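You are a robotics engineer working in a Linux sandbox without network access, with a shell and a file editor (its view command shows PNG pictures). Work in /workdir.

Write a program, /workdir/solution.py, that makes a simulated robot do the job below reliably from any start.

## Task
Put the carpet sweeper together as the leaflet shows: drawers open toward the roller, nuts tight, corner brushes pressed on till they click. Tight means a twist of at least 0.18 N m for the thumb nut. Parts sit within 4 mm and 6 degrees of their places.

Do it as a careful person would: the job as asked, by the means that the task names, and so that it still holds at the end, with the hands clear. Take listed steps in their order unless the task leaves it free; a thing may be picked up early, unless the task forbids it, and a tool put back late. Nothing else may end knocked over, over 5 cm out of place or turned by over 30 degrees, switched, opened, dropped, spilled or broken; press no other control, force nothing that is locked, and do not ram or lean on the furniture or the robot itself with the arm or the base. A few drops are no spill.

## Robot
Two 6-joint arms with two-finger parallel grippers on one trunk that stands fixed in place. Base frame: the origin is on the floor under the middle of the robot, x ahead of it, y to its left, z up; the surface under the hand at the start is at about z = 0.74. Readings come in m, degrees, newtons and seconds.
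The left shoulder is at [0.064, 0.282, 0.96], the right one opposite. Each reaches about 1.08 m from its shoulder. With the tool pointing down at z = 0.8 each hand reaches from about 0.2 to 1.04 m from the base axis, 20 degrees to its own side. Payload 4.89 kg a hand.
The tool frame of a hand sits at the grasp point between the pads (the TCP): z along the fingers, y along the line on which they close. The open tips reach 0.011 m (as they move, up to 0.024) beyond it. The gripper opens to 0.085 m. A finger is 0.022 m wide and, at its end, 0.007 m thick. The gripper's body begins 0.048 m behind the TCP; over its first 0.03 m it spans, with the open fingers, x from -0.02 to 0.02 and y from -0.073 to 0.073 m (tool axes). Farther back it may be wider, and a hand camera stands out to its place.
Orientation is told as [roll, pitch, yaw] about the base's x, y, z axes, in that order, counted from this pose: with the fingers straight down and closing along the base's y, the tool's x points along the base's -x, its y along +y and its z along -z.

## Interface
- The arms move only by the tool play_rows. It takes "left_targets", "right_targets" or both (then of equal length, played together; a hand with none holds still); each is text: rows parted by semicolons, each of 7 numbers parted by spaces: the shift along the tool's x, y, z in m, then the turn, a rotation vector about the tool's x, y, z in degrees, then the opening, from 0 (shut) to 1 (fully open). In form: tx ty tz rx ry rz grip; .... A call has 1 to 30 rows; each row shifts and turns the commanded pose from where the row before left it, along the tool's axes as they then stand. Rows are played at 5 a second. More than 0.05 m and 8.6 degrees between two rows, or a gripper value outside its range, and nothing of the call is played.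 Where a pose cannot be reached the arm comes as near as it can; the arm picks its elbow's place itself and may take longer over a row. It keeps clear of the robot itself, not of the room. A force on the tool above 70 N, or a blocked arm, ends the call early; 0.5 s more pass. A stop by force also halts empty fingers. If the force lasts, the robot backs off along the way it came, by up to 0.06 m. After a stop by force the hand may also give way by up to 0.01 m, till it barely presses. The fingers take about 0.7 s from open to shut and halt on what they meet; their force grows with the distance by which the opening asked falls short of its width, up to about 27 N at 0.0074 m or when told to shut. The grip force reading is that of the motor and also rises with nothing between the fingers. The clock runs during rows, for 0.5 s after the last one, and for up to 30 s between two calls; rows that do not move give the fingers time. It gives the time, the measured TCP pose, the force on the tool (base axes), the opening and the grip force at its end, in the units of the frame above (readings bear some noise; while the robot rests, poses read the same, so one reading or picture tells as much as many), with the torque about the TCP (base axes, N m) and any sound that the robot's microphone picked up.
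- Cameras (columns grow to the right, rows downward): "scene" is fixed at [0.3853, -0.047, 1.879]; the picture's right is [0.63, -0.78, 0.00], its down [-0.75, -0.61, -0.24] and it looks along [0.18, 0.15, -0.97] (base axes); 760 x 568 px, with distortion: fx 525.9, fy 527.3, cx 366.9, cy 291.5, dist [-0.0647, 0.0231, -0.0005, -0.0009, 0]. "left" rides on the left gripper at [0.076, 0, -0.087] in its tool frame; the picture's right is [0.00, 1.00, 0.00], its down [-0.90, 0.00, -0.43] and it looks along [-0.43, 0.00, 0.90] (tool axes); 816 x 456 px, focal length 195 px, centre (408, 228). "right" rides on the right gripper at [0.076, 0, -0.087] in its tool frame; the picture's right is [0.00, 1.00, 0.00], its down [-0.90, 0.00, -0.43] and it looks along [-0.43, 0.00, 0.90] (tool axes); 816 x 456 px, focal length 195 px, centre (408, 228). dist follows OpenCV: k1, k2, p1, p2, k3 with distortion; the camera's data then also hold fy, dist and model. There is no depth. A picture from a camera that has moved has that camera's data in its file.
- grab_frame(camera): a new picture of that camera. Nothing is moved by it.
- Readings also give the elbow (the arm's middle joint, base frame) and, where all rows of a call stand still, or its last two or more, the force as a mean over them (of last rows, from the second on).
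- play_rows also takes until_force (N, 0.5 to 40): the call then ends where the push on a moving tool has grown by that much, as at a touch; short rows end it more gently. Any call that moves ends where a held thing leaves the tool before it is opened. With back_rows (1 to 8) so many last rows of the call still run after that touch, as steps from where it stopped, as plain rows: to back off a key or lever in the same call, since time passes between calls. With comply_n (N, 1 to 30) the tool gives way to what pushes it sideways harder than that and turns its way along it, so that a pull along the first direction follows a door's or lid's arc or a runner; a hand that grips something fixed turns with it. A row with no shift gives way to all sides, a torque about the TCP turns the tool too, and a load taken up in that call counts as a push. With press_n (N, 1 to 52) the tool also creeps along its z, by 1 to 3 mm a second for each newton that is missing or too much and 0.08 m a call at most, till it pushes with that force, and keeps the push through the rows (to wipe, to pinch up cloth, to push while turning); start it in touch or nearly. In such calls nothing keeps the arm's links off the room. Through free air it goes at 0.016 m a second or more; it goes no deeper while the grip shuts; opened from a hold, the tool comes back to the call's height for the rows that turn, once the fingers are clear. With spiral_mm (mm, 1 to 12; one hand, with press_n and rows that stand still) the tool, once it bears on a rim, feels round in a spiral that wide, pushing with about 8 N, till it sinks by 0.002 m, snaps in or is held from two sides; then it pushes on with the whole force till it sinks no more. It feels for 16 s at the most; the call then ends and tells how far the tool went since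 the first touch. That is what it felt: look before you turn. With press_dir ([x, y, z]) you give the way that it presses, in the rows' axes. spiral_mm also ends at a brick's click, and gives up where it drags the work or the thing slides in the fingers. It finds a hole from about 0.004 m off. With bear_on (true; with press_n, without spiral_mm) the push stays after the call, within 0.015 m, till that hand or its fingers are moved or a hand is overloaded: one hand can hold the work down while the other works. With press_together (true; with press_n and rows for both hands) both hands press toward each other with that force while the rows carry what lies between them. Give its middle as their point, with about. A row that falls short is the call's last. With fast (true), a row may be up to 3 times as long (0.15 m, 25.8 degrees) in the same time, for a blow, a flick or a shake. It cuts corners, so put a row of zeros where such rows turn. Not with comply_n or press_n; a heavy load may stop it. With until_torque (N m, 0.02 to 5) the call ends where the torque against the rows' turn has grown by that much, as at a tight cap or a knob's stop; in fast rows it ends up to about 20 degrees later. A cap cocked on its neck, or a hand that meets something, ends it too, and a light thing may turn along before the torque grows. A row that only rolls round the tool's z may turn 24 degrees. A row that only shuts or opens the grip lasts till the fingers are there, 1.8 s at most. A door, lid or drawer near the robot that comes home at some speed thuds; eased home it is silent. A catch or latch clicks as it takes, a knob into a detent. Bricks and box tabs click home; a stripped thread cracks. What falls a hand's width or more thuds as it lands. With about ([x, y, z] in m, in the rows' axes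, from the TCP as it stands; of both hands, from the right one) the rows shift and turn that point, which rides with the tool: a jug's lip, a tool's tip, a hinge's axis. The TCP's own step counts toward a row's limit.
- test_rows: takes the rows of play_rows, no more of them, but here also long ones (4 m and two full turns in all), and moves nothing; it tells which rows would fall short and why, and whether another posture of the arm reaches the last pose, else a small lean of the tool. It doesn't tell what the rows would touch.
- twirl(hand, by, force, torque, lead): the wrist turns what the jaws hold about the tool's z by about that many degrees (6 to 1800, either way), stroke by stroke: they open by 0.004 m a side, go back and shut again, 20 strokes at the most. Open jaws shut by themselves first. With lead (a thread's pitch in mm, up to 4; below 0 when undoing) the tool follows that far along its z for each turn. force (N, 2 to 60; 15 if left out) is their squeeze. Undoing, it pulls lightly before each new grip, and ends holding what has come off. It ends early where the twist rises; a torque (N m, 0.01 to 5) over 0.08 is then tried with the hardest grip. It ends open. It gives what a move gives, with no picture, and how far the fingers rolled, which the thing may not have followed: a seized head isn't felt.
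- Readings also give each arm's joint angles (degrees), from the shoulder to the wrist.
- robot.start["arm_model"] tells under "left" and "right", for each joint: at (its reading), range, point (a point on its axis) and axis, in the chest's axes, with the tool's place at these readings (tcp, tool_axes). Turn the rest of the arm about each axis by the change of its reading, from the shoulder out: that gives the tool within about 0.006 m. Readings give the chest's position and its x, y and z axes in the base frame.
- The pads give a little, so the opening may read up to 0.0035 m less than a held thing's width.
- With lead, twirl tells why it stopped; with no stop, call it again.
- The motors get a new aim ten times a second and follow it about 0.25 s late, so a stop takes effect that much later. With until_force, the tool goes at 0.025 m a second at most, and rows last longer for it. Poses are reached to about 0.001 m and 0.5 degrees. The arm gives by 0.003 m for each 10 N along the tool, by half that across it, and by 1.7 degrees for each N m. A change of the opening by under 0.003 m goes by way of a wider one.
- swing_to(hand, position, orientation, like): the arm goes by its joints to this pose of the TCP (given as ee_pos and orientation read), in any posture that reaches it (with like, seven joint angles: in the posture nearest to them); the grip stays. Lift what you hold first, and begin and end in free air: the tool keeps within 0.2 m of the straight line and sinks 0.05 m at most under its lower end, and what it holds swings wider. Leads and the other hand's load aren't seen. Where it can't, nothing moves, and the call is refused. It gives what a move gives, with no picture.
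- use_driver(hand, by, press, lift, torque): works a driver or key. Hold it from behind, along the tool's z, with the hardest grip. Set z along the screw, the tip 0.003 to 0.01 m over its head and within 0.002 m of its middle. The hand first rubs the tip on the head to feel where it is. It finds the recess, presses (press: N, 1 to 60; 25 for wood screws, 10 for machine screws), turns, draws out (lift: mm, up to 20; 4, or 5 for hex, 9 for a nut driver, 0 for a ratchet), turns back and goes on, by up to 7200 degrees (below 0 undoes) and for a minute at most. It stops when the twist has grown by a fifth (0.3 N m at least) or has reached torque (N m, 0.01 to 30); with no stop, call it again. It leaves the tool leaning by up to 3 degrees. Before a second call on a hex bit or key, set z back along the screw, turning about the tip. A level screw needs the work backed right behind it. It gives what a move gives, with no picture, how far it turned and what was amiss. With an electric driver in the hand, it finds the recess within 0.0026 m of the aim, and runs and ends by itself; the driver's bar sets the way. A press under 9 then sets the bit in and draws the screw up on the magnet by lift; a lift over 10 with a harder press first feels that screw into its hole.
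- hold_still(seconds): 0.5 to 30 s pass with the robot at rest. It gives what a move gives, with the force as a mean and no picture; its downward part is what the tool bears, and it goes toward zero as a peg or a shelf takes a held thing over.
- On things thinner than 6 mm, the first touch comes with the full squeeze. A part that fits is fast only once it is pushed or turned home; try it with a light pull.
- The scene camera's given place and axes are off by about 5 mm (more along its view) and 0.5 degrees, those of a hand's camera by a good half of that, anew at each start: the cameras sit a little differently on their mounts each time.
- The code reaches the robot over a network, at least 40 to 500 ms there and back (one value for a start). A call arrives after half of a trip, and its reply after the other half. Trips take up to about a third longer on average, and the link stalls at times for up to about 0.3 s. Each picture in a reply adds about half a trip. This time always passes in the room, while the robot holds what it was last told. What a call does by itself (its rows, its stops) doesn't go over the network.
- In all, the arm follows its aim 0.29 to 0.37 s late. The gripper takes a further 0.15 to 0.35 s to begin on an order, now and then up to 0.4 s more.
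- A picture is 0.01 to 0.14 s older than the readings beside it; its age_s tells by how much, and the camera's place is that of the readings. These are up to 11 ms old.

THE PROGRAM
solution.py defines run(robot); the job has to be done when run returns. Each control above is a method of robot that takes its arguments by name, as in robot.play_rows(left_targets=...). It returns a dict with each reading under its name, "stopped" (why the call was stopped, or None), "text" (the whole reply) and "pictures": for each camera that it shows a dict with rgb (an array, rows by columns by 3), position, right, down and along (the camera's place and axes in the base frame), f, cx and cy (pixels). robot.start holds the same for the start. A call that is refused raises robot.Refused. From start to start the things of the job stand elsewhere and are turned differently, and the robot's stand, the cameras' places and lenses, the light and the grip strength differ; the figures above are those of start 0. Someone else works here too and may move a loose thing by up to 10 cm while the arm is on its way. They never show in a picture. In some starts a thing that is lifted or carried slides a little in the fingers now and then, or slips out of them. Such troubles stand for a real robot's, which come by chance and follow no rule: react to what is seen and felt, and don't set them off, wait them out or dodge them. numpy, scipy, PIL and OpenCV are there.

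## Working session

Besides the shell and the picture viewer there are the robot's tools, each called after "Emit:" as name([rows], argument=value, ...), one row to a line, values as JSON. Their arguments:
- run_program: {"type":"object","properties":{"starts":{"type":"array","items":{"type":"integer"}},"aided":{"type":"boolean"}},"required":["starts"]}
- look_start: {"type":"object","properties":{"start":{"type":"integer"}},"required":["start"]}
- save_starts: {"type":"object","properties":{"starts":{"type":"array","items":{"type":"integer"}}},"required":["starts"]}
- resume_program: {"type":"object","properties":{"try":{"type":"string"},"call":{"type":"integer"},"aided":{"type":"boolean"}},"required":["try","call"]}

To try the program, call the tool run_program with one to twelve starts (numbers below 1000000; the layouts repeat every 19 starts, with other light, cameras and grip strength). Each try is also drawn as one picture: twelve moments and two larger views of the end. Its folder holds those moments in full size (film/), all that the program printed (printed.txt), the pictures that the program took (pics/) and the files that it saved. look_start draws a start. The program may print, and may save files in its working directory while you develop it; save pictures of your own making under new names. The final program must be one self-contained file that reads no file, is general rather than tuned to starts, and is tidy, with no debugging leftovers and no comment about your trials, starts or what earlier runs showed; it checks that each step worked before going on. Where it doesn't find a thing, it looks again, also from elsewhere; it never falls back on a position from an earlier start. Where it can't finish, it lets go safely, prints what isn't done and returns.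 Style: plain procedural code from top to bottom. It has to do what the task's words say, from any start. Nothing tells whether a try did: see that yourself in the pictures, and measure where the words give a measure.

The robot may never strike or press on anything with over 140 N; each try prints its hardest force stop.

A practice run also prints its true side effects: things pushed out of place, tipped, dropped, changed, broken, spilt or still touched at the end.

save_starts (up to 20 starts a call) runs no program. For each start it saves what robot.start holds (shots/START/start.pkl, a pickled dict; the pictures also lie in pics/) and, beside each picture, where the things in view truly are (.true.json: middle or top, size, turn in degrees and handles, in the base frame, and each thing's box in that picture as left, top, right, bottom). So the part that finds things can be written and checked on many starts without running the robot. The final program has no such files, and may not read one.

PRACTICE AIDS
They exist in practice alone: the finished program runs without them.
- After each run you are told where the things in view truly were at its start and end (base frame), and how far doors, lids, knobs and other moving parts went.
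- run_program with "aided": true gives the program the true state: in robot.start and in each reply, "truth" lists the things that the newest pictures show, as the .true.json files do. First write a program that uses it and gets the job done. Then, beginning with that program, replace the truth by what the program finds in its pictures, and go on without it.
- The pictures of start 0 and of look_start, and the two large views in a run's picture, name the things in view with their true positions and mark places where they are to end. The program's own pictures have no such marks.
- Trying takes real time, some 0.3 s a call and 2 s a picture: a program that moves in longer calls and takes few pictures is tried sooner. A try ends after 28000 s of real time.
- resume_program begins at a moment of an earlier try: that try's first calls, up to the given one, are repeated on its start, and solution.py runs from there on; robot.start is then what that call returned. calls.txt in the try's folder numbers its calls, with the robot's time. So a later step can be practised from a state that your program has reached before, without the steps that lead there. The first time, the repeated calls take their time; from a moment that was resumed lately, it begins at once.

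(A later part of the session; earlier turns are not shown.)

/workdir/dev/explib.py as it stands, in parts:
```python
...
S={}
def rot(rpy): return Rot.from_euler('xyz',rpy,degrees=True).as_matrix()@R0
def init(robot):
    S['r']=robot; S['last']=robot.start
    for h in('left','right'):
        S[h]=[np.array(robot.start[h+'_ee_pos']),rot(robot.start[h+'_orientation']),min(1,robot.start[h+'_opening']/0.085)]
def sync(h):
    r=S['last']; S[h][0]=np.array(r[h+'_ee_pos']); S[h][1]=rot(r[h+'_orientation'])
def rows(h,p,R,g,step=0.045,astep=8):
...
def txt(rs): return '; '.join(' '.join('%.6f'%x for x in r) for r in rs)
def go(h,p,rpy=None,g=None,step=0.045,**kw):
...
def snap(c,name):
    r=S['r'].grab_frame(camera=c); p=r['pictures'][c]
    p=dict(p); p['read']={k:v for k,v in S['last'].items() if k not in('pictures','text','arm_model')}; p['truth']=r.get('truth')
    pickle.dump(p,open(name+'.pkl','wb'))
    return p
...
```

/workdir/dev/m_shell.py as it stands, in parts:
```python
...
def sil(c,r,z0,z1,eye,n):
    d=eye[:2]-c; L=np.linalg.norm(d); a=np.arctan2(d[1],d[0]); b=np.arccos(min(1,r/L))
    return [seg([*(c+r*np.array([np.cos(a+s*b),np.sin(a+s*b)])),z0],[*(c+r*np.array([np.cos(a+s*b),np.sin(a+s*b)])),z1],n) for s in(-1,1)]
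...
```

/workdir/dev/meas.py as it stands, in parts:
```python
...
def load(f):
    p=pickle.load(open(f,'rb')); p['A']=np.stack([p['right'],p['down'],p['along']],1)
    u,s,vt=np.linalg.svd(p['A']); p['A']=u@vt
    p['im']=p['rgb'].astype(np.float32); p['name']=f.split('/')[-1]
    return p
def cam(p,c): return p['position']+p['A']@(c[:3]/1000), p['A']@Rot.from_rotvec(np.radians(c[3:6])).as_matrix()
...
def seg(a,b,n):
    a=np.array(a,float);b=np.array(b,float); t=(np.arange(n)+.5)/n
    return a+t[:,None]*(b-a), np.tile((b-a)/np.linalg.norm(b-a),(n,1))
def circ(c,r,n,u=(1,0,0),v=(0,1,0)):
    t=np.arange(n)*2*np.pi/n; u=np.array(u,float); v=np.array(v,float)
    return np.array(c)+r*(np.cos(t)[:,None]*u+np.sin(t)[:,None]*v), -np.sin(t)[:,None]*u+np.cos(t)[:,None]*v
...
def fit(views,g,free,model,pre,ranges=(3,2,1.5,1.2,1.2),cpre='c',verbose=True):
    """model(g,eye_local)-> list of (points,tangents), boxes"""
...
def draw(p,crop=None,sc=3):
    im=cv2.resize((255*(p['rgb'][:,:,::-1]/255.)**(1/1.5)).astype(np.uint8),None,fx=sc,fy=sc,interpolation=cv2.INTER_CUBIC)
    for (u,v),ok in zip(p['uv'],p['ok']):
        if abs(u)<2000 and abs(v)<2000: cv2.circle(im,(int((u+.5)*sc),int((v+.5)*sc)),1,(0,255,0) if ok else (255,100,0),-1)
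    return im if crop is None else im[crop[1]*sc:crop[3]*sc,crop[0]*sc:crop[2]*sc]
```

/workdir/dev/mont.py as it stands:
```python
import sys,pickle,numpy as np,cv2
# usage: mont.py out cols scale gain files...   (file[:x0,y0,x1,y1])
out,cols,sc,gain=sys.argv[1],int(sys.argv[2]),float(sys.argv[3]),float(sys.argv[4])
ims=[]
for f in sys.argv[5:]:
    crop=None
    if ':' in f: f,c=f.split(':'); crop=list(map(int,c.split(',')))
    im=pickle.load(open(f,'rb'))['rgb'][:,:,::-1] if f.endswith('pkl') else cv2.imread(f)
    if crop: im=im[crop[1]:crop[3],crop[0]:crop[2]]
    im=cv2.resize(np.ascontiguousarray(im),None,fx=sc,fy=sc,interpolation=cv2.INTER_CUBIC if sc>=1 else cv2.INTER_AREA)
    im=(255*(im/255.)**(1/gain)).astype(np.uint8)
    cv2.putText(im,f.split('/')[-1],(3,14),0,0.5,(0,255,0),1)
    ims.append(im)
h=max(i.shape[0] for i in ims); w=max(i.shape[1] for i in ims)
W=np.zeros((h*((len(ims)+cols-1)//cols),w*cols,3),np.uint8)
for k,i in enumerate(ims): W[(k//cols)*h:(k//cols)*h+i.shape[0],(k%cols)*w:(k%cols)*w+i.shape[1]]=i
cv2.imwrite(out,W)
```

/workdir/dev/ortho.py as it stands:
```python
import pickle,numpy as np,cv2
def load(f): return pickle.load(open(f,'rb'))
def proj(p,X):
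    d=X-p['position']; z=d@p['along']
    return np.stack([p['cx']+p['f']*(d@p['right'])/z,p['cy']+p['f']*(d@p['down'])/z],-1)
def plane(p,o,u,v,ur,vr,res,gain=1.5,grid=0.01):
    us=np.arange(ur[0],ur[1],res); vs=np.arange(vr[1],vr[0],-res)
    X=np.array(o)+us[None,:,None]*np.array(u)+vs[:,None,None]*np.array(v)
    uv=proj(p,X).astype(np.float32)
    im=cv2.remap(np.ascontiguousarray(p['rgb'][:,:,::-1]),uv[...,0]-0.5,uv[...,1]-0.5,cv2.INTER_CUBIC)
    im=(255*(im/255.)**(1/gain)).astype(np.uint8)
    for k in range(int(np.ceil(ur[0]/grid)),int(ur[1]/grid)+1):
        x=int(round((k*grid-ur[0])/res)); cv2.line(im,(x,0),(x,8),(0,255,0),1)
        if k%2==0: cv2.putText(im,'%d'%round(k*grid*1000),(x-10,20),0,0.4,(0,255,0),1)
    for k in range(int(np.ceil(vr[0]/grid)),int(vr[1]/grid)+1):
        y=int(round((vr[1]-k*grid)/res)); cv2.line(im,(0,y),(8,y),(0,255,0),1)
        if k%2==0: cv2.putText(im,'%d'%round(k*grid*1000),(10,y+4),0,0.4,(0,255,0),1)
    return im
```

View /workdir/v/a.png

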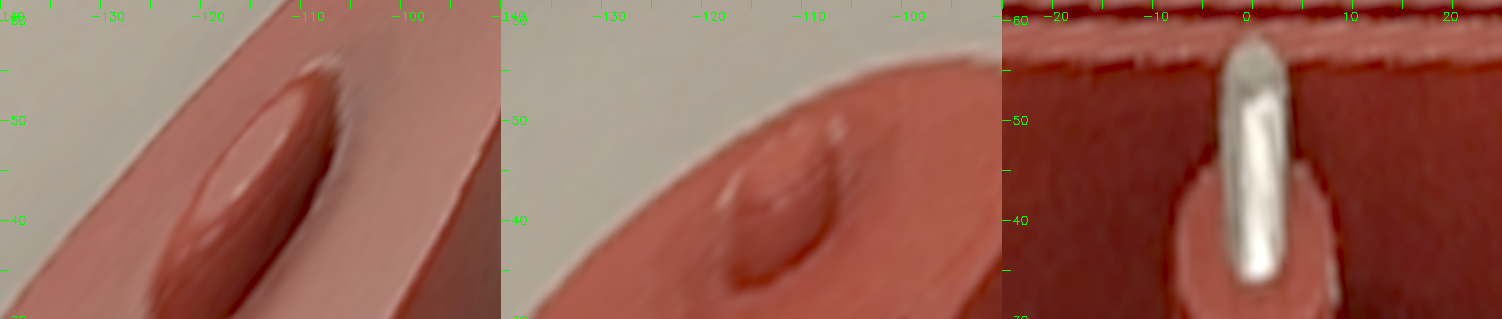

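```bash
cd /workdir/dev; cat > m_parts.py <<'EOF'
from meas import *
from m_shell import sil
import sys
R='/workdir/runs/003_start0/'; R2='/workdir/runs/002_start0/'
g0=pickle.load(open('g_shell3.pkl','rb')); cs=['c%d'%i for i in range(6)]; C={k:g0[k] for k in cs}
def rect(x0,x1,y0,y1,z,n=20,m=8): return [seg([x0,y0,z],[x1,y0,z],n),seg([x0,y1,z],[x1,y1,z],n),seg([x0,y0,z],[x0,y1,z],m),seg([x1,y0,z],[x1,y1,z],m)]
out=[]
# drawer
V=[load(R+n+'.pkl') for n in('r1','r2','d0','d1','d2','d3')]+[load(R2+n+'.pkl') for n in('b2','b3')]
g=dict(C,x=690,y=339,yaw=-85,a=83,b=27,h=35,ha=25,hb=4,hh=48,hy=0)
def dr(g,eye): return rect(-g['a'],g['a'],-g['b'],g['b'],g['h'],40,14),[]
def dh(g,eye): return rect(-g['ha'],g['ha'],g['hy']-g['hb'],g['hy']+g['hb'],g['hh'],14,3),[]
fit(V,g,['x','y','yaw','a','b','h'],dr,'',(4,3,2,1.5,1)); fit(V,g,['ha','hb','hh','hy'],dh,'',(3,2,1.5,1))
out.append(draw(V[3],(240,60,640,300),2))
# wheel: axis along local x
V=[load(R+n+'.pkl') for n in('d0','w0','w1','w2','w3')]+[load(R2+n+'.pkl') for n in('b3',)]
g=dict(C,x=794,y=284,yaw=80,r=25,w=8,z=34,sp=52,ri=16)
def wh(g,eye):
    E=[];B=[]
    for k in range(4):
        x=k*g['sp']; d=eye[1:]-[0,g['z']]; L=np.linalg.norm(d); a=np.arctan2(d[1],d[0]); b=np.arccos(g['r']/L)
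        for s in(-1,1):
            q=np.array([0,g['z']])+g['r']*np.array([np.cos(a+s*b),np.sin(a+s*b)])
            E.append(seg([x-5,*q],[x+5,*q],6))
            t=a+np.linspace(-1,1,14)*b*.8
            rr=g['r']-1.5
            E.append((np.stack([np.full(14,x+s*g['w']),rr*np.cos(t),g['z']+rr*np.sin(t)],1),np.stack([0*t,-np.sin(t),np.cos(t)],1)))
    return E,B
fit(V,g,['x','y','yaw','r','w','z','sp'],wh,'',(3,2,1.5,1))
out.append(draw(V[1],(330,100,730,340),2))
# plate (right camera)
V=[load(R+n+'.pkl') for n in('p0','p1','p2','n0','n1')]+[load(R2+n+'.pkl') for n in('c1',)]
g=dict({k:0 for k in cs},x=663,y=-305,yaw=98,a=94,b=29,h=17,w0=31,w1=87,wb=12,hr=4,sp=90)
def pl(g,eye):
    E=[]
    for k in(0,-1):
        y=k*g['sp']
        E+=rect(-g['a'],g['a'],y-g['b'],y+g['b'],g['h'],40,14)+[circ([0,y,g['h']],g['hr'],12)]
        for s in(-1,1): E+=rect(s*g['w0'],s*g['w1'],y-g['wb'],y+g['wb'],g['h'],12,5)
    return E,[]
fit(V,g,['x','y','yaw']+cs[:3],pl,'',(5,4,3)); fit(V,g,['x','y','yaw','a','b','w0','w1','wb','hr','sp']+cs,pl,'',(3,2,1.5,1))
out.append(draw(V[0],(208,100,608,340),2)); CR={k:g[k] for k in cs}
V=[load(R+n+'.pkl') for n in('p0','p2','n0','n1')]+[load(R2+n+'.pkl') for n in('c1','c2')]
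g=dict(CR,x=580,y=-279,yaw=0,r=13,h=13,hr=3)
fit(V,g,['x','y','r','h','hr'],lambda g,e:([circ([0,0,g['h']],g['r'],30),circ([0,0,g['h']],g['hr'],12)]+sil(np.zeros(2),g['r'],2,11,e,4),[]),'',(3,2,1.5,1))
V=[load(R+n+'.pkl') for n in('c0','c1','c2')]+[load(R2+n+'.pkl') for n in('c3',)]
g=dict(CR,x=443,y=-345,yaw=0,r=9.5,h=18)
fit(V,g,['x','y','r','h'],lambda g,e:([circ([0,0,g['h']],g['r'],30)],[]),'',(3,2,1.5,1))
import ortho
def P(f,c):
    p=load(f); o,A=cam(p,np.array([c[k] for k in cs])); return dict(p,position=o,right=A[:,0],down=A[:,1],along=A[:,2])
O=np.array([g['x']/1000,g['y']/1000,.74])
im=ortho.plane(P(R+'c2.pkl',CR),O,[1,0,0],[0,0,1],(-.04,.04),(-.012,.036),.0001,1.8,.005); out.append(cv2.resize(im,(800,480)))
a=np.radians(114); u=np.array([np.cos(a),np.sin(a),0]); v=np.array([-np.sin(a),np.cos(a),0])
im=ortho.plane(P(R+'r0.pkl',C),[.469,.33,.762],u,v,(-.11,.11),(-.033,.033),.0001375,1.8,.005)
cv2.imwrite('/workdir/v/a.png',np.vstack([np.hstack(out[:2]),np.hstack(out[2:4]),im[:,:1600]]))
EOF
python3 m_parts.py
```

```text
n 668 med 0.194 x=690.25(0.01) y=338.80(0.03) yaw=-84.84(0.02) a=82.77(0.03) b=26.85(0.01) h=33.96(0.02)
n 242 med 0.306 ha=24.34(0.06) hb=3.67(0.02) hh=46.44(0.03) hy=-0.09(0.02)
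n 615 med 0.282 x=793.94(0.03) y=283.68(0.03) yaw=80.29(0.02) r=26.80(0.02) w=7.90(0.02) z=32.62(0.03) sp=51.92(0.02)
n 1534 med 0.525 x=662.35(0.02) y=-305.29(0.02) yaw=98.81(0.01) c0=-1.24(0.02) c1=2.59(0.02) c2=-3.80(0.02)
n 1549 med 0.171 x=662.13(0.03) y=-304.69(0.03) yaw=98.20(0.03) a=93.72(0.04) b=28.86(0.02) w0=31.41(0.03) w1=88.54(0.05) wb=11.64(0.02) hr=3.77(0.03) sp=89.98(0.04) c0=-1.51(0.07) c1=0.46(0.05) c2=-3.63(0.05) c3=-0.63(0.01) c4=0.13(0.02) c5=0.59(0.03)
n 278 med 0.304 x=579.10(0.03) y=-278.16(0.03) r=12.55(0.02) h=12.57(0.04) hr=3.22(0.03)
n 89 med 0.194 x=442.39(0.05) y=-344.99(0.06) r=10.05(0.04) h=18.23(0.08)
```

View /workdir/v/a.png

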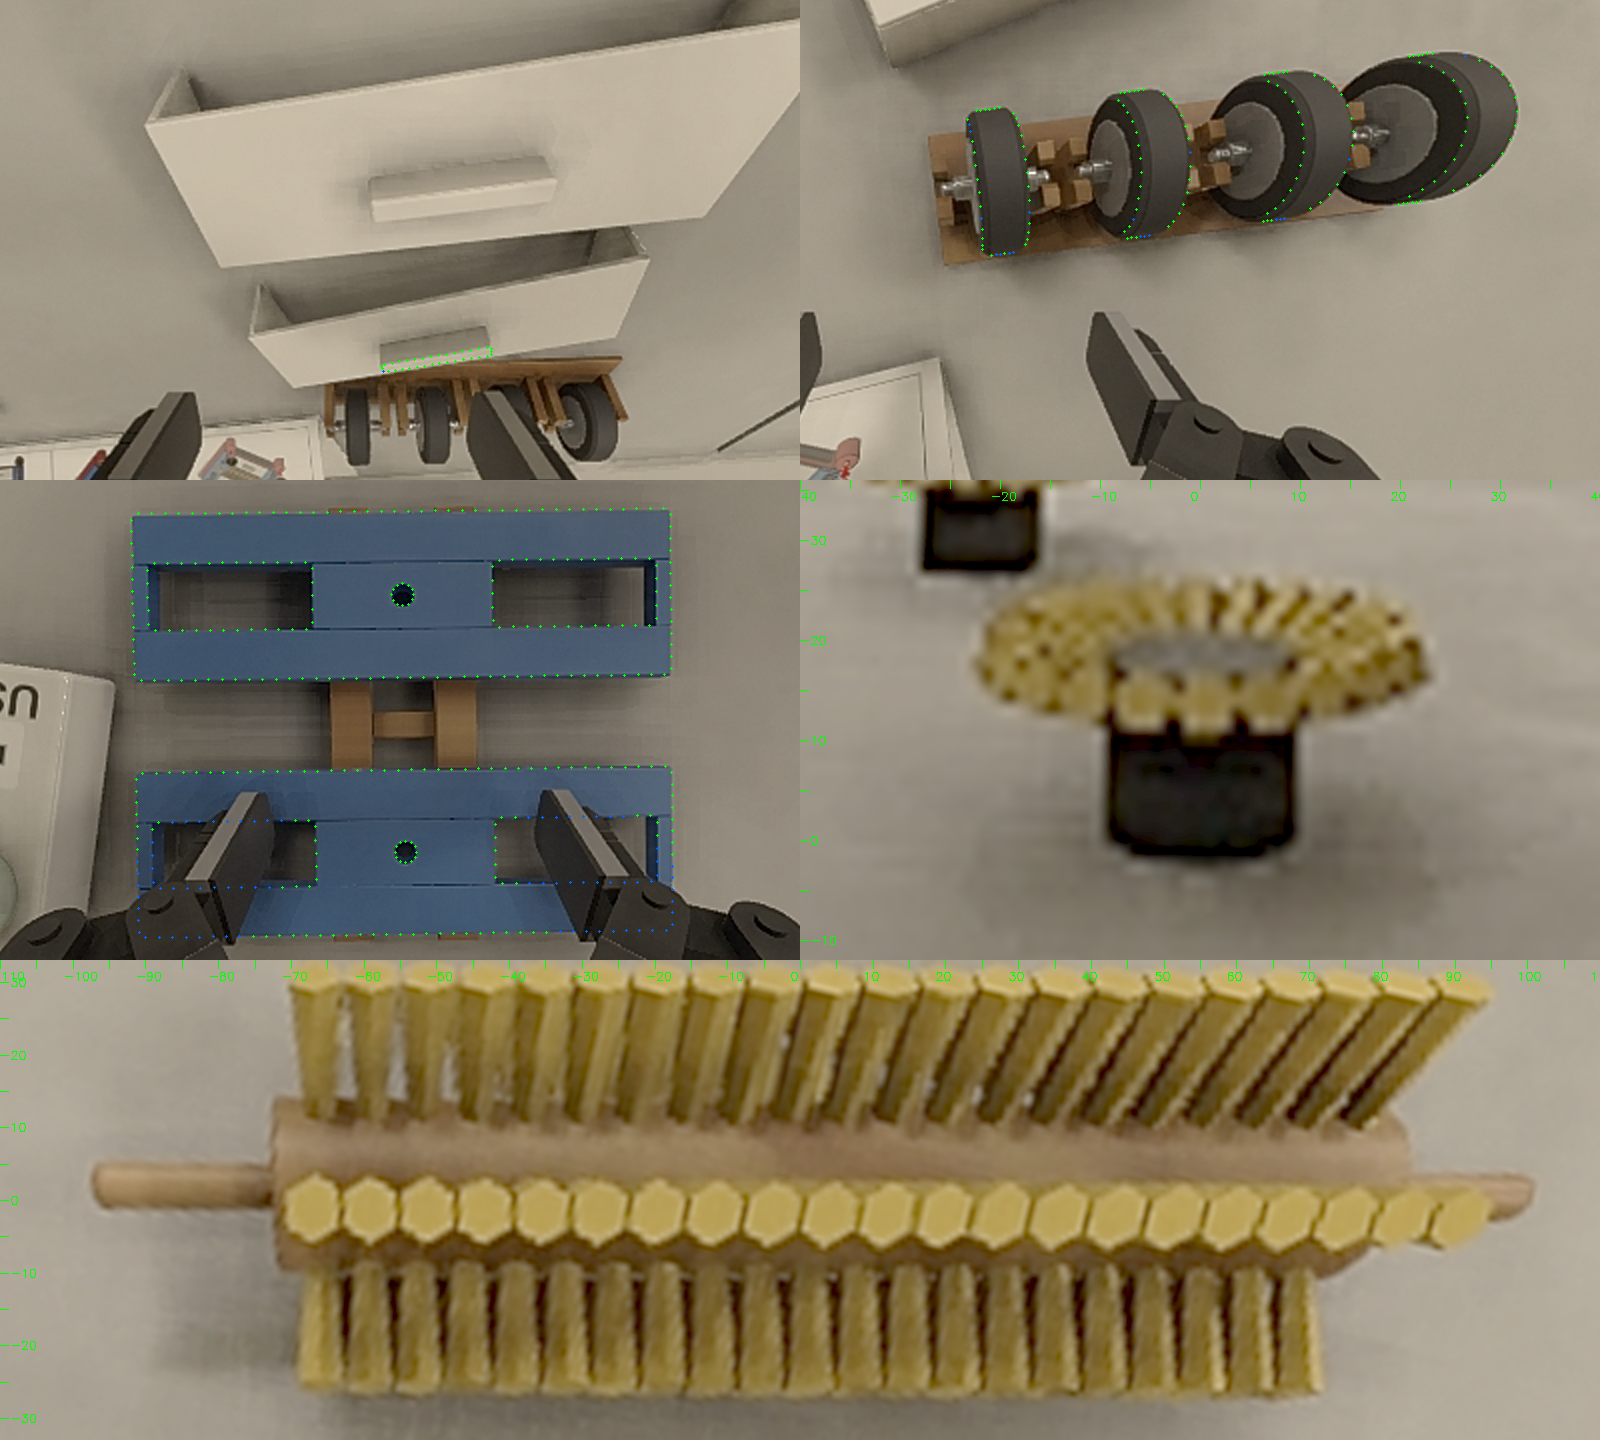

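```bash
cd /workdir
cat dev/explib.py > solution.py; cat >> solution.py <<'EOF'
def rel(h,d,g=None,**kw):
    p=S[h][0]+np.array(d)/1000; g=S[h][2] if g is None else g
    r=S['r'].play_rows(**{h+'_targets':txt(rows(h,p,S[h][1],g))},**kw); S['last']=r; S[h][0]=p; S[h][2]=g
    print(d,'err',np.round((np.array(r[h+'_ee_pos'])-p)*1000,1),r[h+'_orientation'],r['time'])
    return r
def run(robot):
    init(robot)
    go('left',[0.6,0.5,1.0],[0,0,0])
    h='right'
    go(h,[0.72,-0.12,0.9],[0,0,0])
    rel(h,[0,0,0]);rel(h,[0,0,0])
    for d in [[0,0,-20]]*3+[[.5,0,0]]*4+[[-.5,0,0]]*4+[[0,.5,0]]*4+[[0,-.5,0]]*4+[[0,0,-3]]*4+[[0,0,3]]*3+[[0,0,0]]*3: rel(h,d)
    for g in (1,0.7,0.5,0.3,0.0):
        go(h,[0.72,-0.12,0.775],g=g)
        r=go(h,[0.72,-0.12,0.74],until_force=3)
        r=robot.hold_still(seconds=0.5); S['last']=r; print('TOUCH',g,r[h+'_ee_pos'],r[h+'_ft_force'],r[h+'_opening'],r[h+'_gripper_force'])
        sync(h)
        snap(h,'g%d'%(g*100))
        go(h,[0.72,-0.12,0.78])
EOF
```

```text
(no output)
```

Emit:
run_program(starts=[0])

```text
start 0: the program ran to its end; ended at 82 s after 58 calls; force stops 0; side effects: none; picture: runs/004_start0/film.png
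truly, at the start (base frame, m): sweeper shell middle [0.462, 0.027, 0.768], turned 3.0 degrees; brush roller middle [0.469, 0.33, 0.765], turned 24.0 degrees; sweeper wheel middle [0.82, 0.437, 0.774], turned 170.0 degrees; sweeper wheel middle [0.811, 0.386, 0.774], turned 170.0 degrees; sweeper wheel middle [0.802, 0.335, 0.774], turned 170.0 degrees; sweeper wheel middle [0.794, 0.284, 0.774], turned 170.0 degrees; dust drawer middle [0.605, 0.348, 0.764], turned -95.0 degrees; axle plate middle [0.663, -0.305, 0.753], turned 8.0 degrees; dust drawer middle [0.69, 0.339, 0.764], turned -85.0 degrees; axle plate middle [0.752, -0.292, 0.753], turned 8.0 degrees; thumb nut middle [0.58, -0.279, 0.746], turned 26.0 degrees; corner brush middle [0.407, -0.22, 0.751], turned 135.0 degrees; thumb nut middle [0.752, -0.029, 0.746], turned 139.0 degrees; corner brush middle [0.443, -0.345, 0.751], turned 31.0 degrees; plate rest middle [0.707, -0.299, 0.745], turned -82.0 degrees; wheel cradle middle [0.806, 0.361, 0.759], turned -100.0 degrees
truly, at the end (base frame, m): sweeper shell middle [0.462, 0.027, 0.768], turned 3.0 degrees; brush roller middle [0.469, 0.33, 0.765], turned 24.0 degrees; sweeper wheel middle [0.82, 0.437, 0.774], turned 170.0 degrees; sweeper wheel middle [0.811, 0.386, 0.774], turned 170.0 degrees; sweeper wheel middle [0.802, 0.335, 0.774], turned 170.0 degrees; sweeper wheel middle [0.794, 0.284, 0.774], turned 170.0 degrees; dust drawer middle [0.605, 0.348, 0.764], turned -95.0 degrees; axle plate middle [0.663, -0.305, 0.753], turned 8.0 degrees; dust drawer middle [0.69, 0.339, 0.764], turned -85.0 degrees; axle plate middle [0.752, -0.292, 0.753], turned 8.0 degrees; thumb nut middle [0.58, -0.279, 0.746], turned 26.0 degrees; corner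 brush middle [0.407, -0.22, 0.751], turned 135.0 degrees; thumb nut middle [0.752, -0.029, 0.746], turned 139.0 degrees; corner brush middle [0.443, -0.345, 0.751], turned 31.0 degrees; plate rest middle [0.707, -0.299, 0.745], turned -82.0 degrees; sweeper leaflet middle [0.934, 0.03, 0.873], turned -90.0 degrees
ntation: [0.0, 0.0, 0.0]
left_ft_force: [0.3, 0.7, -0.3]
left_ft_torque: [0.01, 0.0, -0.02]
left_opening: 0.0851
left_gripper_force: 0.1
left_joint angles: [-22.9, 8.4, 0.0, 102.3, 110.8, 90.0, -22.8]
left_elbow: [0.1197, 0.4382, 1.3812]
right_ee_pos: [0.7198, -0.121, 0.7638]
right_orientation: [0.0, 0.0, 0.0]
right_ft_force: [0.4, -0.1, -0.1]
right_ft_torque: [0.02, -0.01, -0.03]
right_opening: 0.0251
right_gripper_force: 0.1
right_joint angles: [13.7, 46.4, 0.0, 82.7, 129.1, 90.0, 13.7]
right_elbow: [0.3581, -0.3404, 1.2535]
right joints allow a turn about the tool's z of: [160.0, -180.0]
chest position: [0.0, 0.0001, 0.96]
chest axes: [[1.0, 0.0, 0.0], [0.0, 1.0, 0.0], [0.0, 0.0, 1.0]]
stopped in row 1 (right hand): the force on the tool changed by as much as was asked; the commanded pose now lies on the row's line, as far along as the tool got
TOUCH 0.3 [0.7198, -0.121, 0.7638] [-0.3, -0.9, 0.7] 0.0251 0.1
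go right [ 0.72 -0.12  0.78] -> [0.7204, -0.1188, 0.78] [0.0, 0.0, 0.0] [-1.1, 0.2, 0.5] 0.0251 None t 74.2
go right [ 0.72  -0.12   0.775] -> [0.7192, -0.1192, 0.7742] [0.0, 0.0, 0.0] [-0.5, 0.6, -0.2] 0.0004 None t 76.2
go right [ 0.72 -0.12  0.74] -> [0.7196, -0.1191, 0.764] [0.0, 0.0, 0.0] [-0.4, 0.3, 1.0] 0.0004 stopped in row 1 (right hand): the force on the tool changed by as much as was asked; the commanded pose now lies on the row's line, as far along as the tool got t 78.0
time: 78.0
left_ee_pos: [0.5994, 0.502, 0.9995]
left_orientation: [0.0, 0.0, 0.0]
left_ft_force: [-0.1, 0.4, 0.0]
left_ft_torque: [-0.03, 0.01, -0.03]
left_opening: 0.0851
left_gripper_force: 0.1
left_joint angles: [-22.9, 8.4, 0.0, 102.3, 110.8, 90.0, -22.8]
left_elbow: [0.1197, 0.4382, 1.3812]
right_ee_pos: [0.7196, -0.1191, 0.764]
right_orientation: [0.0, 0.0, 0.0]
right_ft_force: [-0.4, 0.3, 1.0]
right_ft_torque: [0.03, 0.01, 0.0]
right_opening: 0.0004
right_gripper_force: 20.1
right_joint angles: [13.9, 46.4, 0.0, 82.6, 129.0, 90.0, 13.9]
right_elbow: [0.356, -0.3371, 1.253]
right joints allow a turn about the tool's z of: [160.0, -190.0]
chest position: [0.0, 0.0001, 0.96]
chest axes: [[1.0, 0.0, 0.0], [0.0, 1.0, 0.0], [0.0, 0.0, 1.0]]
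stopped in row 1 (right hand): the force on the tool changed by as much as was asked; the commanded pose now lies on the row's line, as far along as the tool got
TOUCH 0.0 [0.7196, -0.1191, 0.764] [0.1, -0.3, 0.2] 0.0004 20.1
go right [ 0.72 -0.12  0.78] -> [0.7199, -0.1201, 0.7793] [0.0, 0.0, 0.0] [-1.1, 0.0, 0.3] 0.0004 None t 81.6
```

```bash
cd /workdir; grep -v "^left_\|^right_\|^chest\|^time\|^right j" runs/004_start0/printed.txt | cut -c1-220
```

```text
go left [0.6 0.5 1. ] -> [0.5991, 0.5022, 0.9998] [-0.2, 0.0, 0.0] [0.5, -0.4, 0.2] 0.0851 None t 2.0
go right [ 0.72 -0.12  0.9 ] -> [0.7194, -0.1201, 0.8996] [-0.1, 0.2, 0.0] [0.4, 0.6, -0.4] 0.0852 None t 4.2
[0, 0, 0] err [-0.7 -0.1 -0.5] [0.0, 0.0, 0.0] 5.5
[0, 0, 0] err [-0.7 -0.1 -0.6] [0.0, 0.0, 0.0] 6.8
[0, 0, -20] err [-0.4  0.2 -0.5] [0.0, 0.0, 0.0] 8.1
[0, 0, -20] err [-0.5  0.  -0.7] [0.0, 0.0, 0.0] 9.4
[0, 0, -20] err [0.1 0.6 0. ] [0.0, 0.0, 0.0] 10.7
[0.5, 0, 0] err [ 0.4  0.3 -0.8] [0.0, 0.0, 0.0] 12.0
[0.5, 0, 0] err [-0.2  0.4 -0.6] [0.0, 0.0, 0.0] 13.3
[0.5, 0, 0] err [ 0.7  0.2 -0.8] [0.0, 0.0, 0.0] 14.6
[0.5, 0, 0] err [ 0.7 -0.3 -0.5] [0.0, 0.0, 0.0] 15.8
[-0.5, 0, 0] err [ 0.5  0.5 -0.6] [0.0, 0.0, 0.0] 17.1
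[-0.5, 0, 0] err [ 1.   0.5 -0.6] [0.0, 0.0, 0.0] 18.4
[-0.5, 0, 0] err [ 0.8 -0.3 -0.5] [0.0, 0.0, 0.0] 19.7
[-0.5, 0, 0] err [ 0.4  0.6 -0.4] [0.0, 0.0, 0.0] 21.0
[0, 0.5, 0] err [ 0.5  0.  -0.5] [0.0, 0.0, 0.0] 22.4
[0, 0.5, 0] err [-0.3  0.3 -0.3] [0.0, 0.0, 0.0] 23.7
[0, 0.5, 0] err [ 0.8  0.4 -0.3] [0.0, 0.0, 0.0] 25.1
[0, 0.5, 0] err [ 0.8 -0.1 -0.3] [0.0, 0.0, 0.0] 26.3
[0, -0.5, 0] err [ 0.8  0.3 -0.3] [0.0, 0.0, 0.0] 27.6
[0, -0.5, 0] err [-0.1  0.3  0.3] [0.0, 0.0, 0.0] 28.9
[0, -0.5, 0] err [ 0.1  0.8 -0.4] [0.0, 0.0, 0.0] 30.3
[0, -0.5, 0] err [ 0.7  0.4 -0.2] [0.0, 0.0, 0.0] 31.7
[0, 0, -3] err [-0.3 -0.4 -0.3] [0.0, 0.0, 0.0] 33.0
[0, 0, -3] err [-0.2 -0.2 -0.5] [0.0, 0.0, 0.0] 34.2
[0, 0, -3] err [ 0.8 -0.3 -0.6] [0.0, 0.0, 0.0] 35.5
[0, 0, -3] err [ 0.6 -0.1 -0.2] [0.0, 0.0, 0.0] 36.9
[0, 0, 3] err [ 0.7 -0.2 -0.4] [0.0, 0.0, 0.0] 38.2
[0, 0, 3] err [ 1.4  0.7 -0.2] [0.0, 0.0, 0.0] 39.5
[0, 0, 3] err [ 0.8 -0.5 -0.6] [0.0, 0.0, 0.0] 40.9
[0, 0, 0] err [ 0.9 -0.3 -0.8] [0.0, 0.0, 0.0] 42.2
[0, 0, 0] err [ 0.9 -0.3 -0.8] [0.0, 0.0, 0.0] 43.5
[0, 0, 0] err [ 0.9 -0.3 -0.8] [0.0, 0.0, 0.0] 44.9
go right [ 0.72  -0.12   0.775] -> [0.7211, -0.1201, 0.7753] [0.0, 0.1, 0.0] [0.5, -0.4, 0.7] 0.0852 None t 46.4
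go right [ 0.72 -0.12  0.74] -> [0.7208, -0.1204, 0.7508] [0.0, 0.0, 0.0] [-0.5, 0.0, 1.4] 0.0852 stopped in row 1 (right hand): the force on the tool changed by as much as was asked; the commanded pose now lies on the r
stopped in row 1 (right hand): the force on the tool changed by as much as was asked; the commanded pose now lies on the row's line, as far along as the tool got
TOUCH 1 [0.7207, -0.1204, 0.7508] [0.4, 0.2, 0.2] 0.0852 0.4
go right [ 0.72 -0.12  0.78] -> [0.7194, -0.1195, 0.7799] [0.0, 0.0, 0.0] [0.1, -0.5, 0.7] 0.0852 None t 52.1
go right [ 0.72  -0.12   0.775] -> [0.7195, -0.1196, 0.7751] [0.0, 0.0, 0.0] [-0.2, -0.1, 0.6] 0.0592 None t 54.1
go right [ 0.72 -0.12  0.74] -> [0.7203, -0.119, 0.7591] [0.0, 0.0, 0.0] [-0.4, 0.1, 1.1] 0.0592 stopped in row 1 (right hand): the force on the tool changed by as much as was asked; the commanded pose now lies on the ro
stopped in row 1 (right hand): the force on the tool changed by as much as was asked; the commanded pose now lies on the row's line, as far along as the tool got
TOUCH 0.7 [0.7203, -0.119, 0.7591] [0.4, -0.2, 1.3] 0.0592 0.1
go right [ 0.72 -0.12  0.78] -> [0.7201, -0.1208, 0.7792] [0.0, 0.0, 0.0] [-0.6, 0.0, 0.0] 0.0592 None t 59.5
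go right [ 0.72  -0.12   0.775] -> [0.7202, -0.1209, 0.775] [0.0, 0.0, 0.0] [0.4, 1.1, -0.3] 0.0423 None t 61.6
go right [ 0.72 -0.12  0.74] -> [0.7199, -0.1204, 0.7623] [0.0, 0.0, 0.0] [0.5, -0.2, 0.5] 0.0421 stopped in row 1 (right hand): the force on the tool changed by as much as was asked; the commanded pose now lies on the r
stopped in row 1 (right hand): the force on the tool changed by as much as was asked; the commanded pose now lies on the row's line, as far along as the tool got
TOUCH 0.5 [0.7198, -0.1203, 0.7623] [0.0, 0.5, 0.1] 0.0424 0.0
go right [ 0.72 -0.12  0.78] -> [0.7202, -0.1203, 0.7796] [0.0, 0.0, 0.0] [0.5, 0.1, -0.6] 0.0424 None t 66.9
go right [ 0.72  -0.12   0.775] -> [0.7196, -0.1207, 0.7745] [0.0, 0.0, 0.0] [0.7, -0.2, -1.0] 0.0251 None t 69.0
go right [ 0.72 -0.12  0.74] -> [0.7198, -0.121, 0.7638] [0.0, 0.0, 0.0] [0.4, -0.1, -0.1] 0.0251 stopped in row 1 (right hand): the force on the tool changed by as much as was asked; the commanded pose now lies on the r
stopped in row 1 (right hand): the force on the tool changed by as much as was asked; the commanded pose now lies on the row's line, as far along as the tool got
TOUCH 0.3 [0.7198, -0.121, 0.7638] [-0.3, -0.9, 0.7] 0.0251 0.1
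go right [ 0.72 -0.12  0.78] -> [0.7204, -0.1188, 0.78] [0.0, 0.0, 0.0] [-1.1, 0.2, 0.5] 0.0251 None t 74.2
go right [ 0.72  -0.12   0.775] -> [0.7192, -0.1192, 0.7742] [0.0, 0.0, 0.0] [-0.5, 0.6, -0.2] 0.0004 None t 76.2
go right [ 0.72 -0.12  0.74] -> [0.7196, -0.1191, 0.764] [0.0, 0.0, 0.0] [-0.4, 0.3, 1.0] 0.0004 stopped in row 1 (right hand): the force on the tool changed by as much as was asked; the commanded pose now lies on the ro
stopped in row 1 (right hand): the force on the tool changed by as much as was asked; the commanded pose now lies on the row's line, as far along as the tool got
TOUCH 0.0 [0.7196, -0.1191, 0.764] [0.1, -0.3, 0.2] 0.0004 20.1
go right [ 0.72 -0.12  0.78] -> [0.7199, -0.1201, 0.7793] [0.0, 0.0, 0.0] [-1.1, 0.0, 0.3] 0.0004 None t 81.6
```

```bash
cd /workdir
cat > dev/exp2.py <<'EOF'
def tip(w): return np.interp(w,[0,.012,.025,.042,.059,.072,.085],[.024,.0242,.0238,.0223,.0191,.0156,.0108])
def brief(tag,h,r):
    s=r['stopped']; extra=[l for l in r['text'].split('\n') if not l.startswith(('left','right','chest','time','stopped'))]
    print(tag,np.round(np.array(r[h+'_ee_pos'])*1000-[0,0,740],1),r[h+'_orientation'],'F',r[h+'_ft_force'],'w',round(r[h+'_opening']*1000,1),r[h+'_gripper_force'],'|',(s or '')[:90],extra or '')
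def mv(h,p=None,yaw=None,w=None,tag=None,step=0.045,**kw):
    sync(h)
    p=S[h][0] if p is None else np.array(p,float)/1000+[0,0,.74]
    R=S[h][1] if yaw is None else rot([0,0,yaw]); g=S[h][2] if w is None else w/85
    rs=rows(h,p,R,g,step)
    for i in range(0,len(rs),30):
        r=S['r'].play_rows(**{h+'_targets':txt(rs[i:i+30])},**kw); S['last']=r
    S[h][2]=g
    if tag or r['stopped']: brief(tag,h,r)
    return r
def grip(h,w,tag=None):
    S[h][2]=w/85
    r=S['r'].play_rows(**{h+'_targets':txt([[0]*6+[w/85]]*2)}); S['last']=r
    if tag: brief(tag,h,r)
    return r
def here(h): return np.array(S['last'][h+'_ee_pos'])*1000-[0,0,740]
SH=(462.08,17.08,3.24)
def sh(x,y):
    a=np.radians(SH[2]); return [SH[0]+x*np.cos(a)-y*np.sin(a),SH[1]+x*np.sin(a)+y*np.cos(a)]
def pick(h,xy,yaw,ztip,w,wopen,name,zc=130):
    z=ztip+1000*tip(w/1000)
    mv(h,[*here(h)[:2],zc]); mv(h,[*xy,zc],yaw,wopen); snap(h,name+'a')
    mv(h,[*xy,z+20],yaw); mv(h,[*xy,z+10],yaw); mv(h,[*xy,z],yaw,until_force=4,tag=name+' down'); snap(h,name+'b')
    grip(h,0,name+' grip'); snap(h,name+'c')
    mv(h,[*xy,zc],yaw,tag=name+' up'); snap(h,name+'d')
    return z
def put(h,xy,yaw,zhover,zend,wopen,name,zc=130):
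    mv(h,[*xy,zc],yaw); mv(h,[*xy,zhover],yaw);mv(h,[*xy,zhover],yaw,tag=name+' hover'); snap(h,name+'e')
    mv(h,[*xy,zend-3],yaw,until_force=5,tag=name+' seat(%.1f)'%zend); snap(h,name+'f')
    grip(h,wopen); mv(h,[*xy,zc],yaw); snap(h,name+'g')
EOF
cat dev/explib.py dev/exp2.py > solution.py; cat >> solution.py <<'EOF'
def run(robot):
    init(robot); h='left'
    mv('right',[550,-450,300],0)
    z=pick(h,[605,348],-95,36,7.5,30,'dA'); put(h,sh(0,61.5),3.24,z+45,z+3,25,'dA')
    mv(h,[690,339,130],0)
    z=pick(h,[690.25,338.8],95.16,36,7.5,30,'dB'); put(h,sh(0,-61.5),3.24,z+45,z+3,25,'dB')
    for k in range(1):
        z=pick(h,[469,330],-66,18,50,75,'ro')
        mv('right',[470,80,130],90,85); go('right',[0.47,0.10,0.85],[0,-50,90]); S['last']=robot.hold_still(seconds=.5); snap('right','ro_side')
EOF
```

```text
(no output)
```

Emit:
run_program(starts=[0])

```text
start 0: the program ran to its end; ended at 89 s after 57 calls; force stops 0; side effects: cs roller is still touched; picture: runs/005_start0/film.png
truly, at the start (base frame, m): sweeper shell middle [0.462, 0.027, 0.768], turned 3.0 degrees; brush roller middle [0.469, 0.33, 0.765], turned 24.0 degrees; sweeper wheel middle [0.82, 0.437, 0.774], turned 170.0 degrees; sweeper wheel middle [0.811, 0.386, 0.774], turned 170.0 degrees; sweeper wheel middle [0.802, 0.335, 0.774], turned 170.0 degrees; sweeper wheel middle [0.794, 0.284, 0.774], turned 170.0 degrees; dust drawer middle [0.605, 0.348, 0.764], turned -95.0 degrees; axle plate middle [0.663, -0.305, 0.753], turned 8.0 degrees; dust drawer middle [0.69, 0.339, 0.764], turned -85.0 degrees; axle plate middle [0.752, -0.292, 0.753], turned 8.0 degrees; thumb nut middle [0.58, -0.279, 0.746], turned 26.0 degrees; corner brush middle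 [0.407, -0.22, 0.751], turned 135.0 degrees; thumb nut middle [0.752, -0.029, 0.746], turned 139.0 degrees; corner brush middle [0.443, -0.345, 0.751], turned 31.0 degrees; plate rest middle [0.707, -0.299, 0.745], turned -82.0 degrees; wheel cradle middle [0.806, 0.361, 0.759], turned -100.0 degrees
truly, at the end (base frame, m): sweeper shell middle [0.462, 0.027, 0.768], turned 3.0 degrees; brush roller middle [0.468, 0.331, 0.855], turned -148.0 degrees; sweeper wheel middle [0.82, 0.437, 0.774], turned 170.0 degrees; sweeper wheel middle [0.811, 0.386, 0.774], turned 170.0 degrees; sweeper wheel middle [0.802, 0.335, 0.774], turned 170.0 degrees; sweeper wheel middle [0.794, 0.284, 0.774], turned 170.0 degrees; dust drawer middle [0.459, 0.078, 0.767], turned 4.0 degrees; axle plate middle [0.663, -0.305, 0.753], turned 8.0 degrees; dust drawer middle [0.467, -0.045, 0.767], turned -177.0 degrees; axle plate middle [0.752, -0.292, 0.753], turned 8.0 degrees; thumb nut middle [0.58, -0.279, 0.746], turned 26.0 degrees; corner brush middle [0.407, -0.22, 0.751], turned 135.0 degrees; thumb nut middle [0.752, -0.029, 0.746], turned 139.0 degrees; corner brush middle [0.443, -0.345, 0.751], turned 31.0 degrees; wheel cradle middle [0.806, 0.361, 0.759], turned -100.0 degrees; keeper bar middle [0.65, 0.707, 0.748], turned -90.0 degrees
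dA down [605.2 348.9  59.8] [-0.3, -0.2, -95.2] F [0.0, -0.4, -0.1] w 30.1 0.1 |  
dA grip [605.2 348.9  59.9] [-0.3, -0.2, -94.9] F [0.4, -0.4, 0.6] w 8.1 26.5 |  
dA up [605.2 346.9 129.4] [0.0, 0.1, -94.9] F [-0.2, 0.0, 1.0] w 8.1 27.1 |  
dA hover [459.5  78.6 105.1] [-0.1, -0.2, 3.1] F [-0.4, -0.3, 0.0] w 8.1 26.7 |  
dA seat(63.1) [458.3  78.6  72.4] [0.2, 0.1, 3.5] F [-0.5, -0.4, -0.5] w 8.1 26.9 | stopped in row 1 (left hand): the force on the tool changed by as much as was asked; the c 
dB down [690.9 338.3  60.3] [-0.1, 0.0, 94.9] F [0.7, -0.3, -0.4] w 30.0 0.1 |  
dB grip [690.9 338.3  60.4] [-0.1, 0.0, 94.9] F [-0.2, 0.1, 0.0] w 8.2 27.0 |  
dB up [690.1 339.9 128. ] [0.4, 0.1, 95.3] F [-0.3, 0.1, 0.2] w 8.2 26.8 |  
dB hover [465.1 -44.6 105.4] [0.2, -0.3, 3.2] F [0.2, 0.2, -0.3] w 8.2 27.0 |  
dB seat(63.1) [467.4 -45.2  68.8] [0.0, 0.1, 3.2] F [-0.1, -0.2, 1.3] w 8.2 27.0 | stopped in row 2 (left hand): the force on the tool changed by as much as was asked; the c 
ro down [469.7 329.4  38.8] [0.3, 0.1, -66.0] F [-0.3, -0.2, 0.1] w 75.5 0.1 |  
ro grip [469.8 329.4  39. ] [0.4, 0.0, -66.0] F [-0.5, -0.8, 2.3] w 53.7 26.4 |  
ro up [468.  330.4 129.1] [-0.1, -0.1, -66.0] F [0.2, 0.3, -0.6] w 53.7 27.2 |  
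go right [0.47 0.1  0.85] -> [0.2102, 0.0405, 0.7777] [11.4, -23.2, 128.3] [0.3, -0.1, 0.2] 0.0852 None t 86.8
```

```bash
cd /workdir; R=runs/005_start0; tail -5 $R/printed.txt | cut -c1-200; C=208,130,608,400; python3 dev/mont.py v/a.png 4 1.25 1.5 $R/{dAb,dAd,dAe,dAf,dAg,dBe,dBf,dBg,roa,rob,roc,rod}.pkl:$C
```

```text
dB seat(63.1) [467.4 -45.2  68.8] [0.0, 0.1, 3.2] F [-0.1, -0.2, 1.3] w 8.2 27.0 | stopped in row 2 (left hand): the force on the tool changed by as much as was asked; the c 
ro down [469.7 329.4  38.8] [0.3, 0.1, -66.0] F [-0.3, -0.2, 0.1] w 75.5 0.1 |  
ro grip [469.8 329.4  39. ] [0.4, 0.0, -66.0] F [-0.5, -0.8, 2.3] w 53.7 26.4 |  
ro up [468.  330.4 129.1] [-0.1, -0.1, -66.0] F [0.2, 0.3, -0.6] w 53.7 27.2 |  
go right [0.47 0.1  0.85] -> [0.2102, 0.0405, 0.7777] [11.4, -23.2, 128.3] [0.3, -0.1, 0.2] 0.0852 None t 86.8
```

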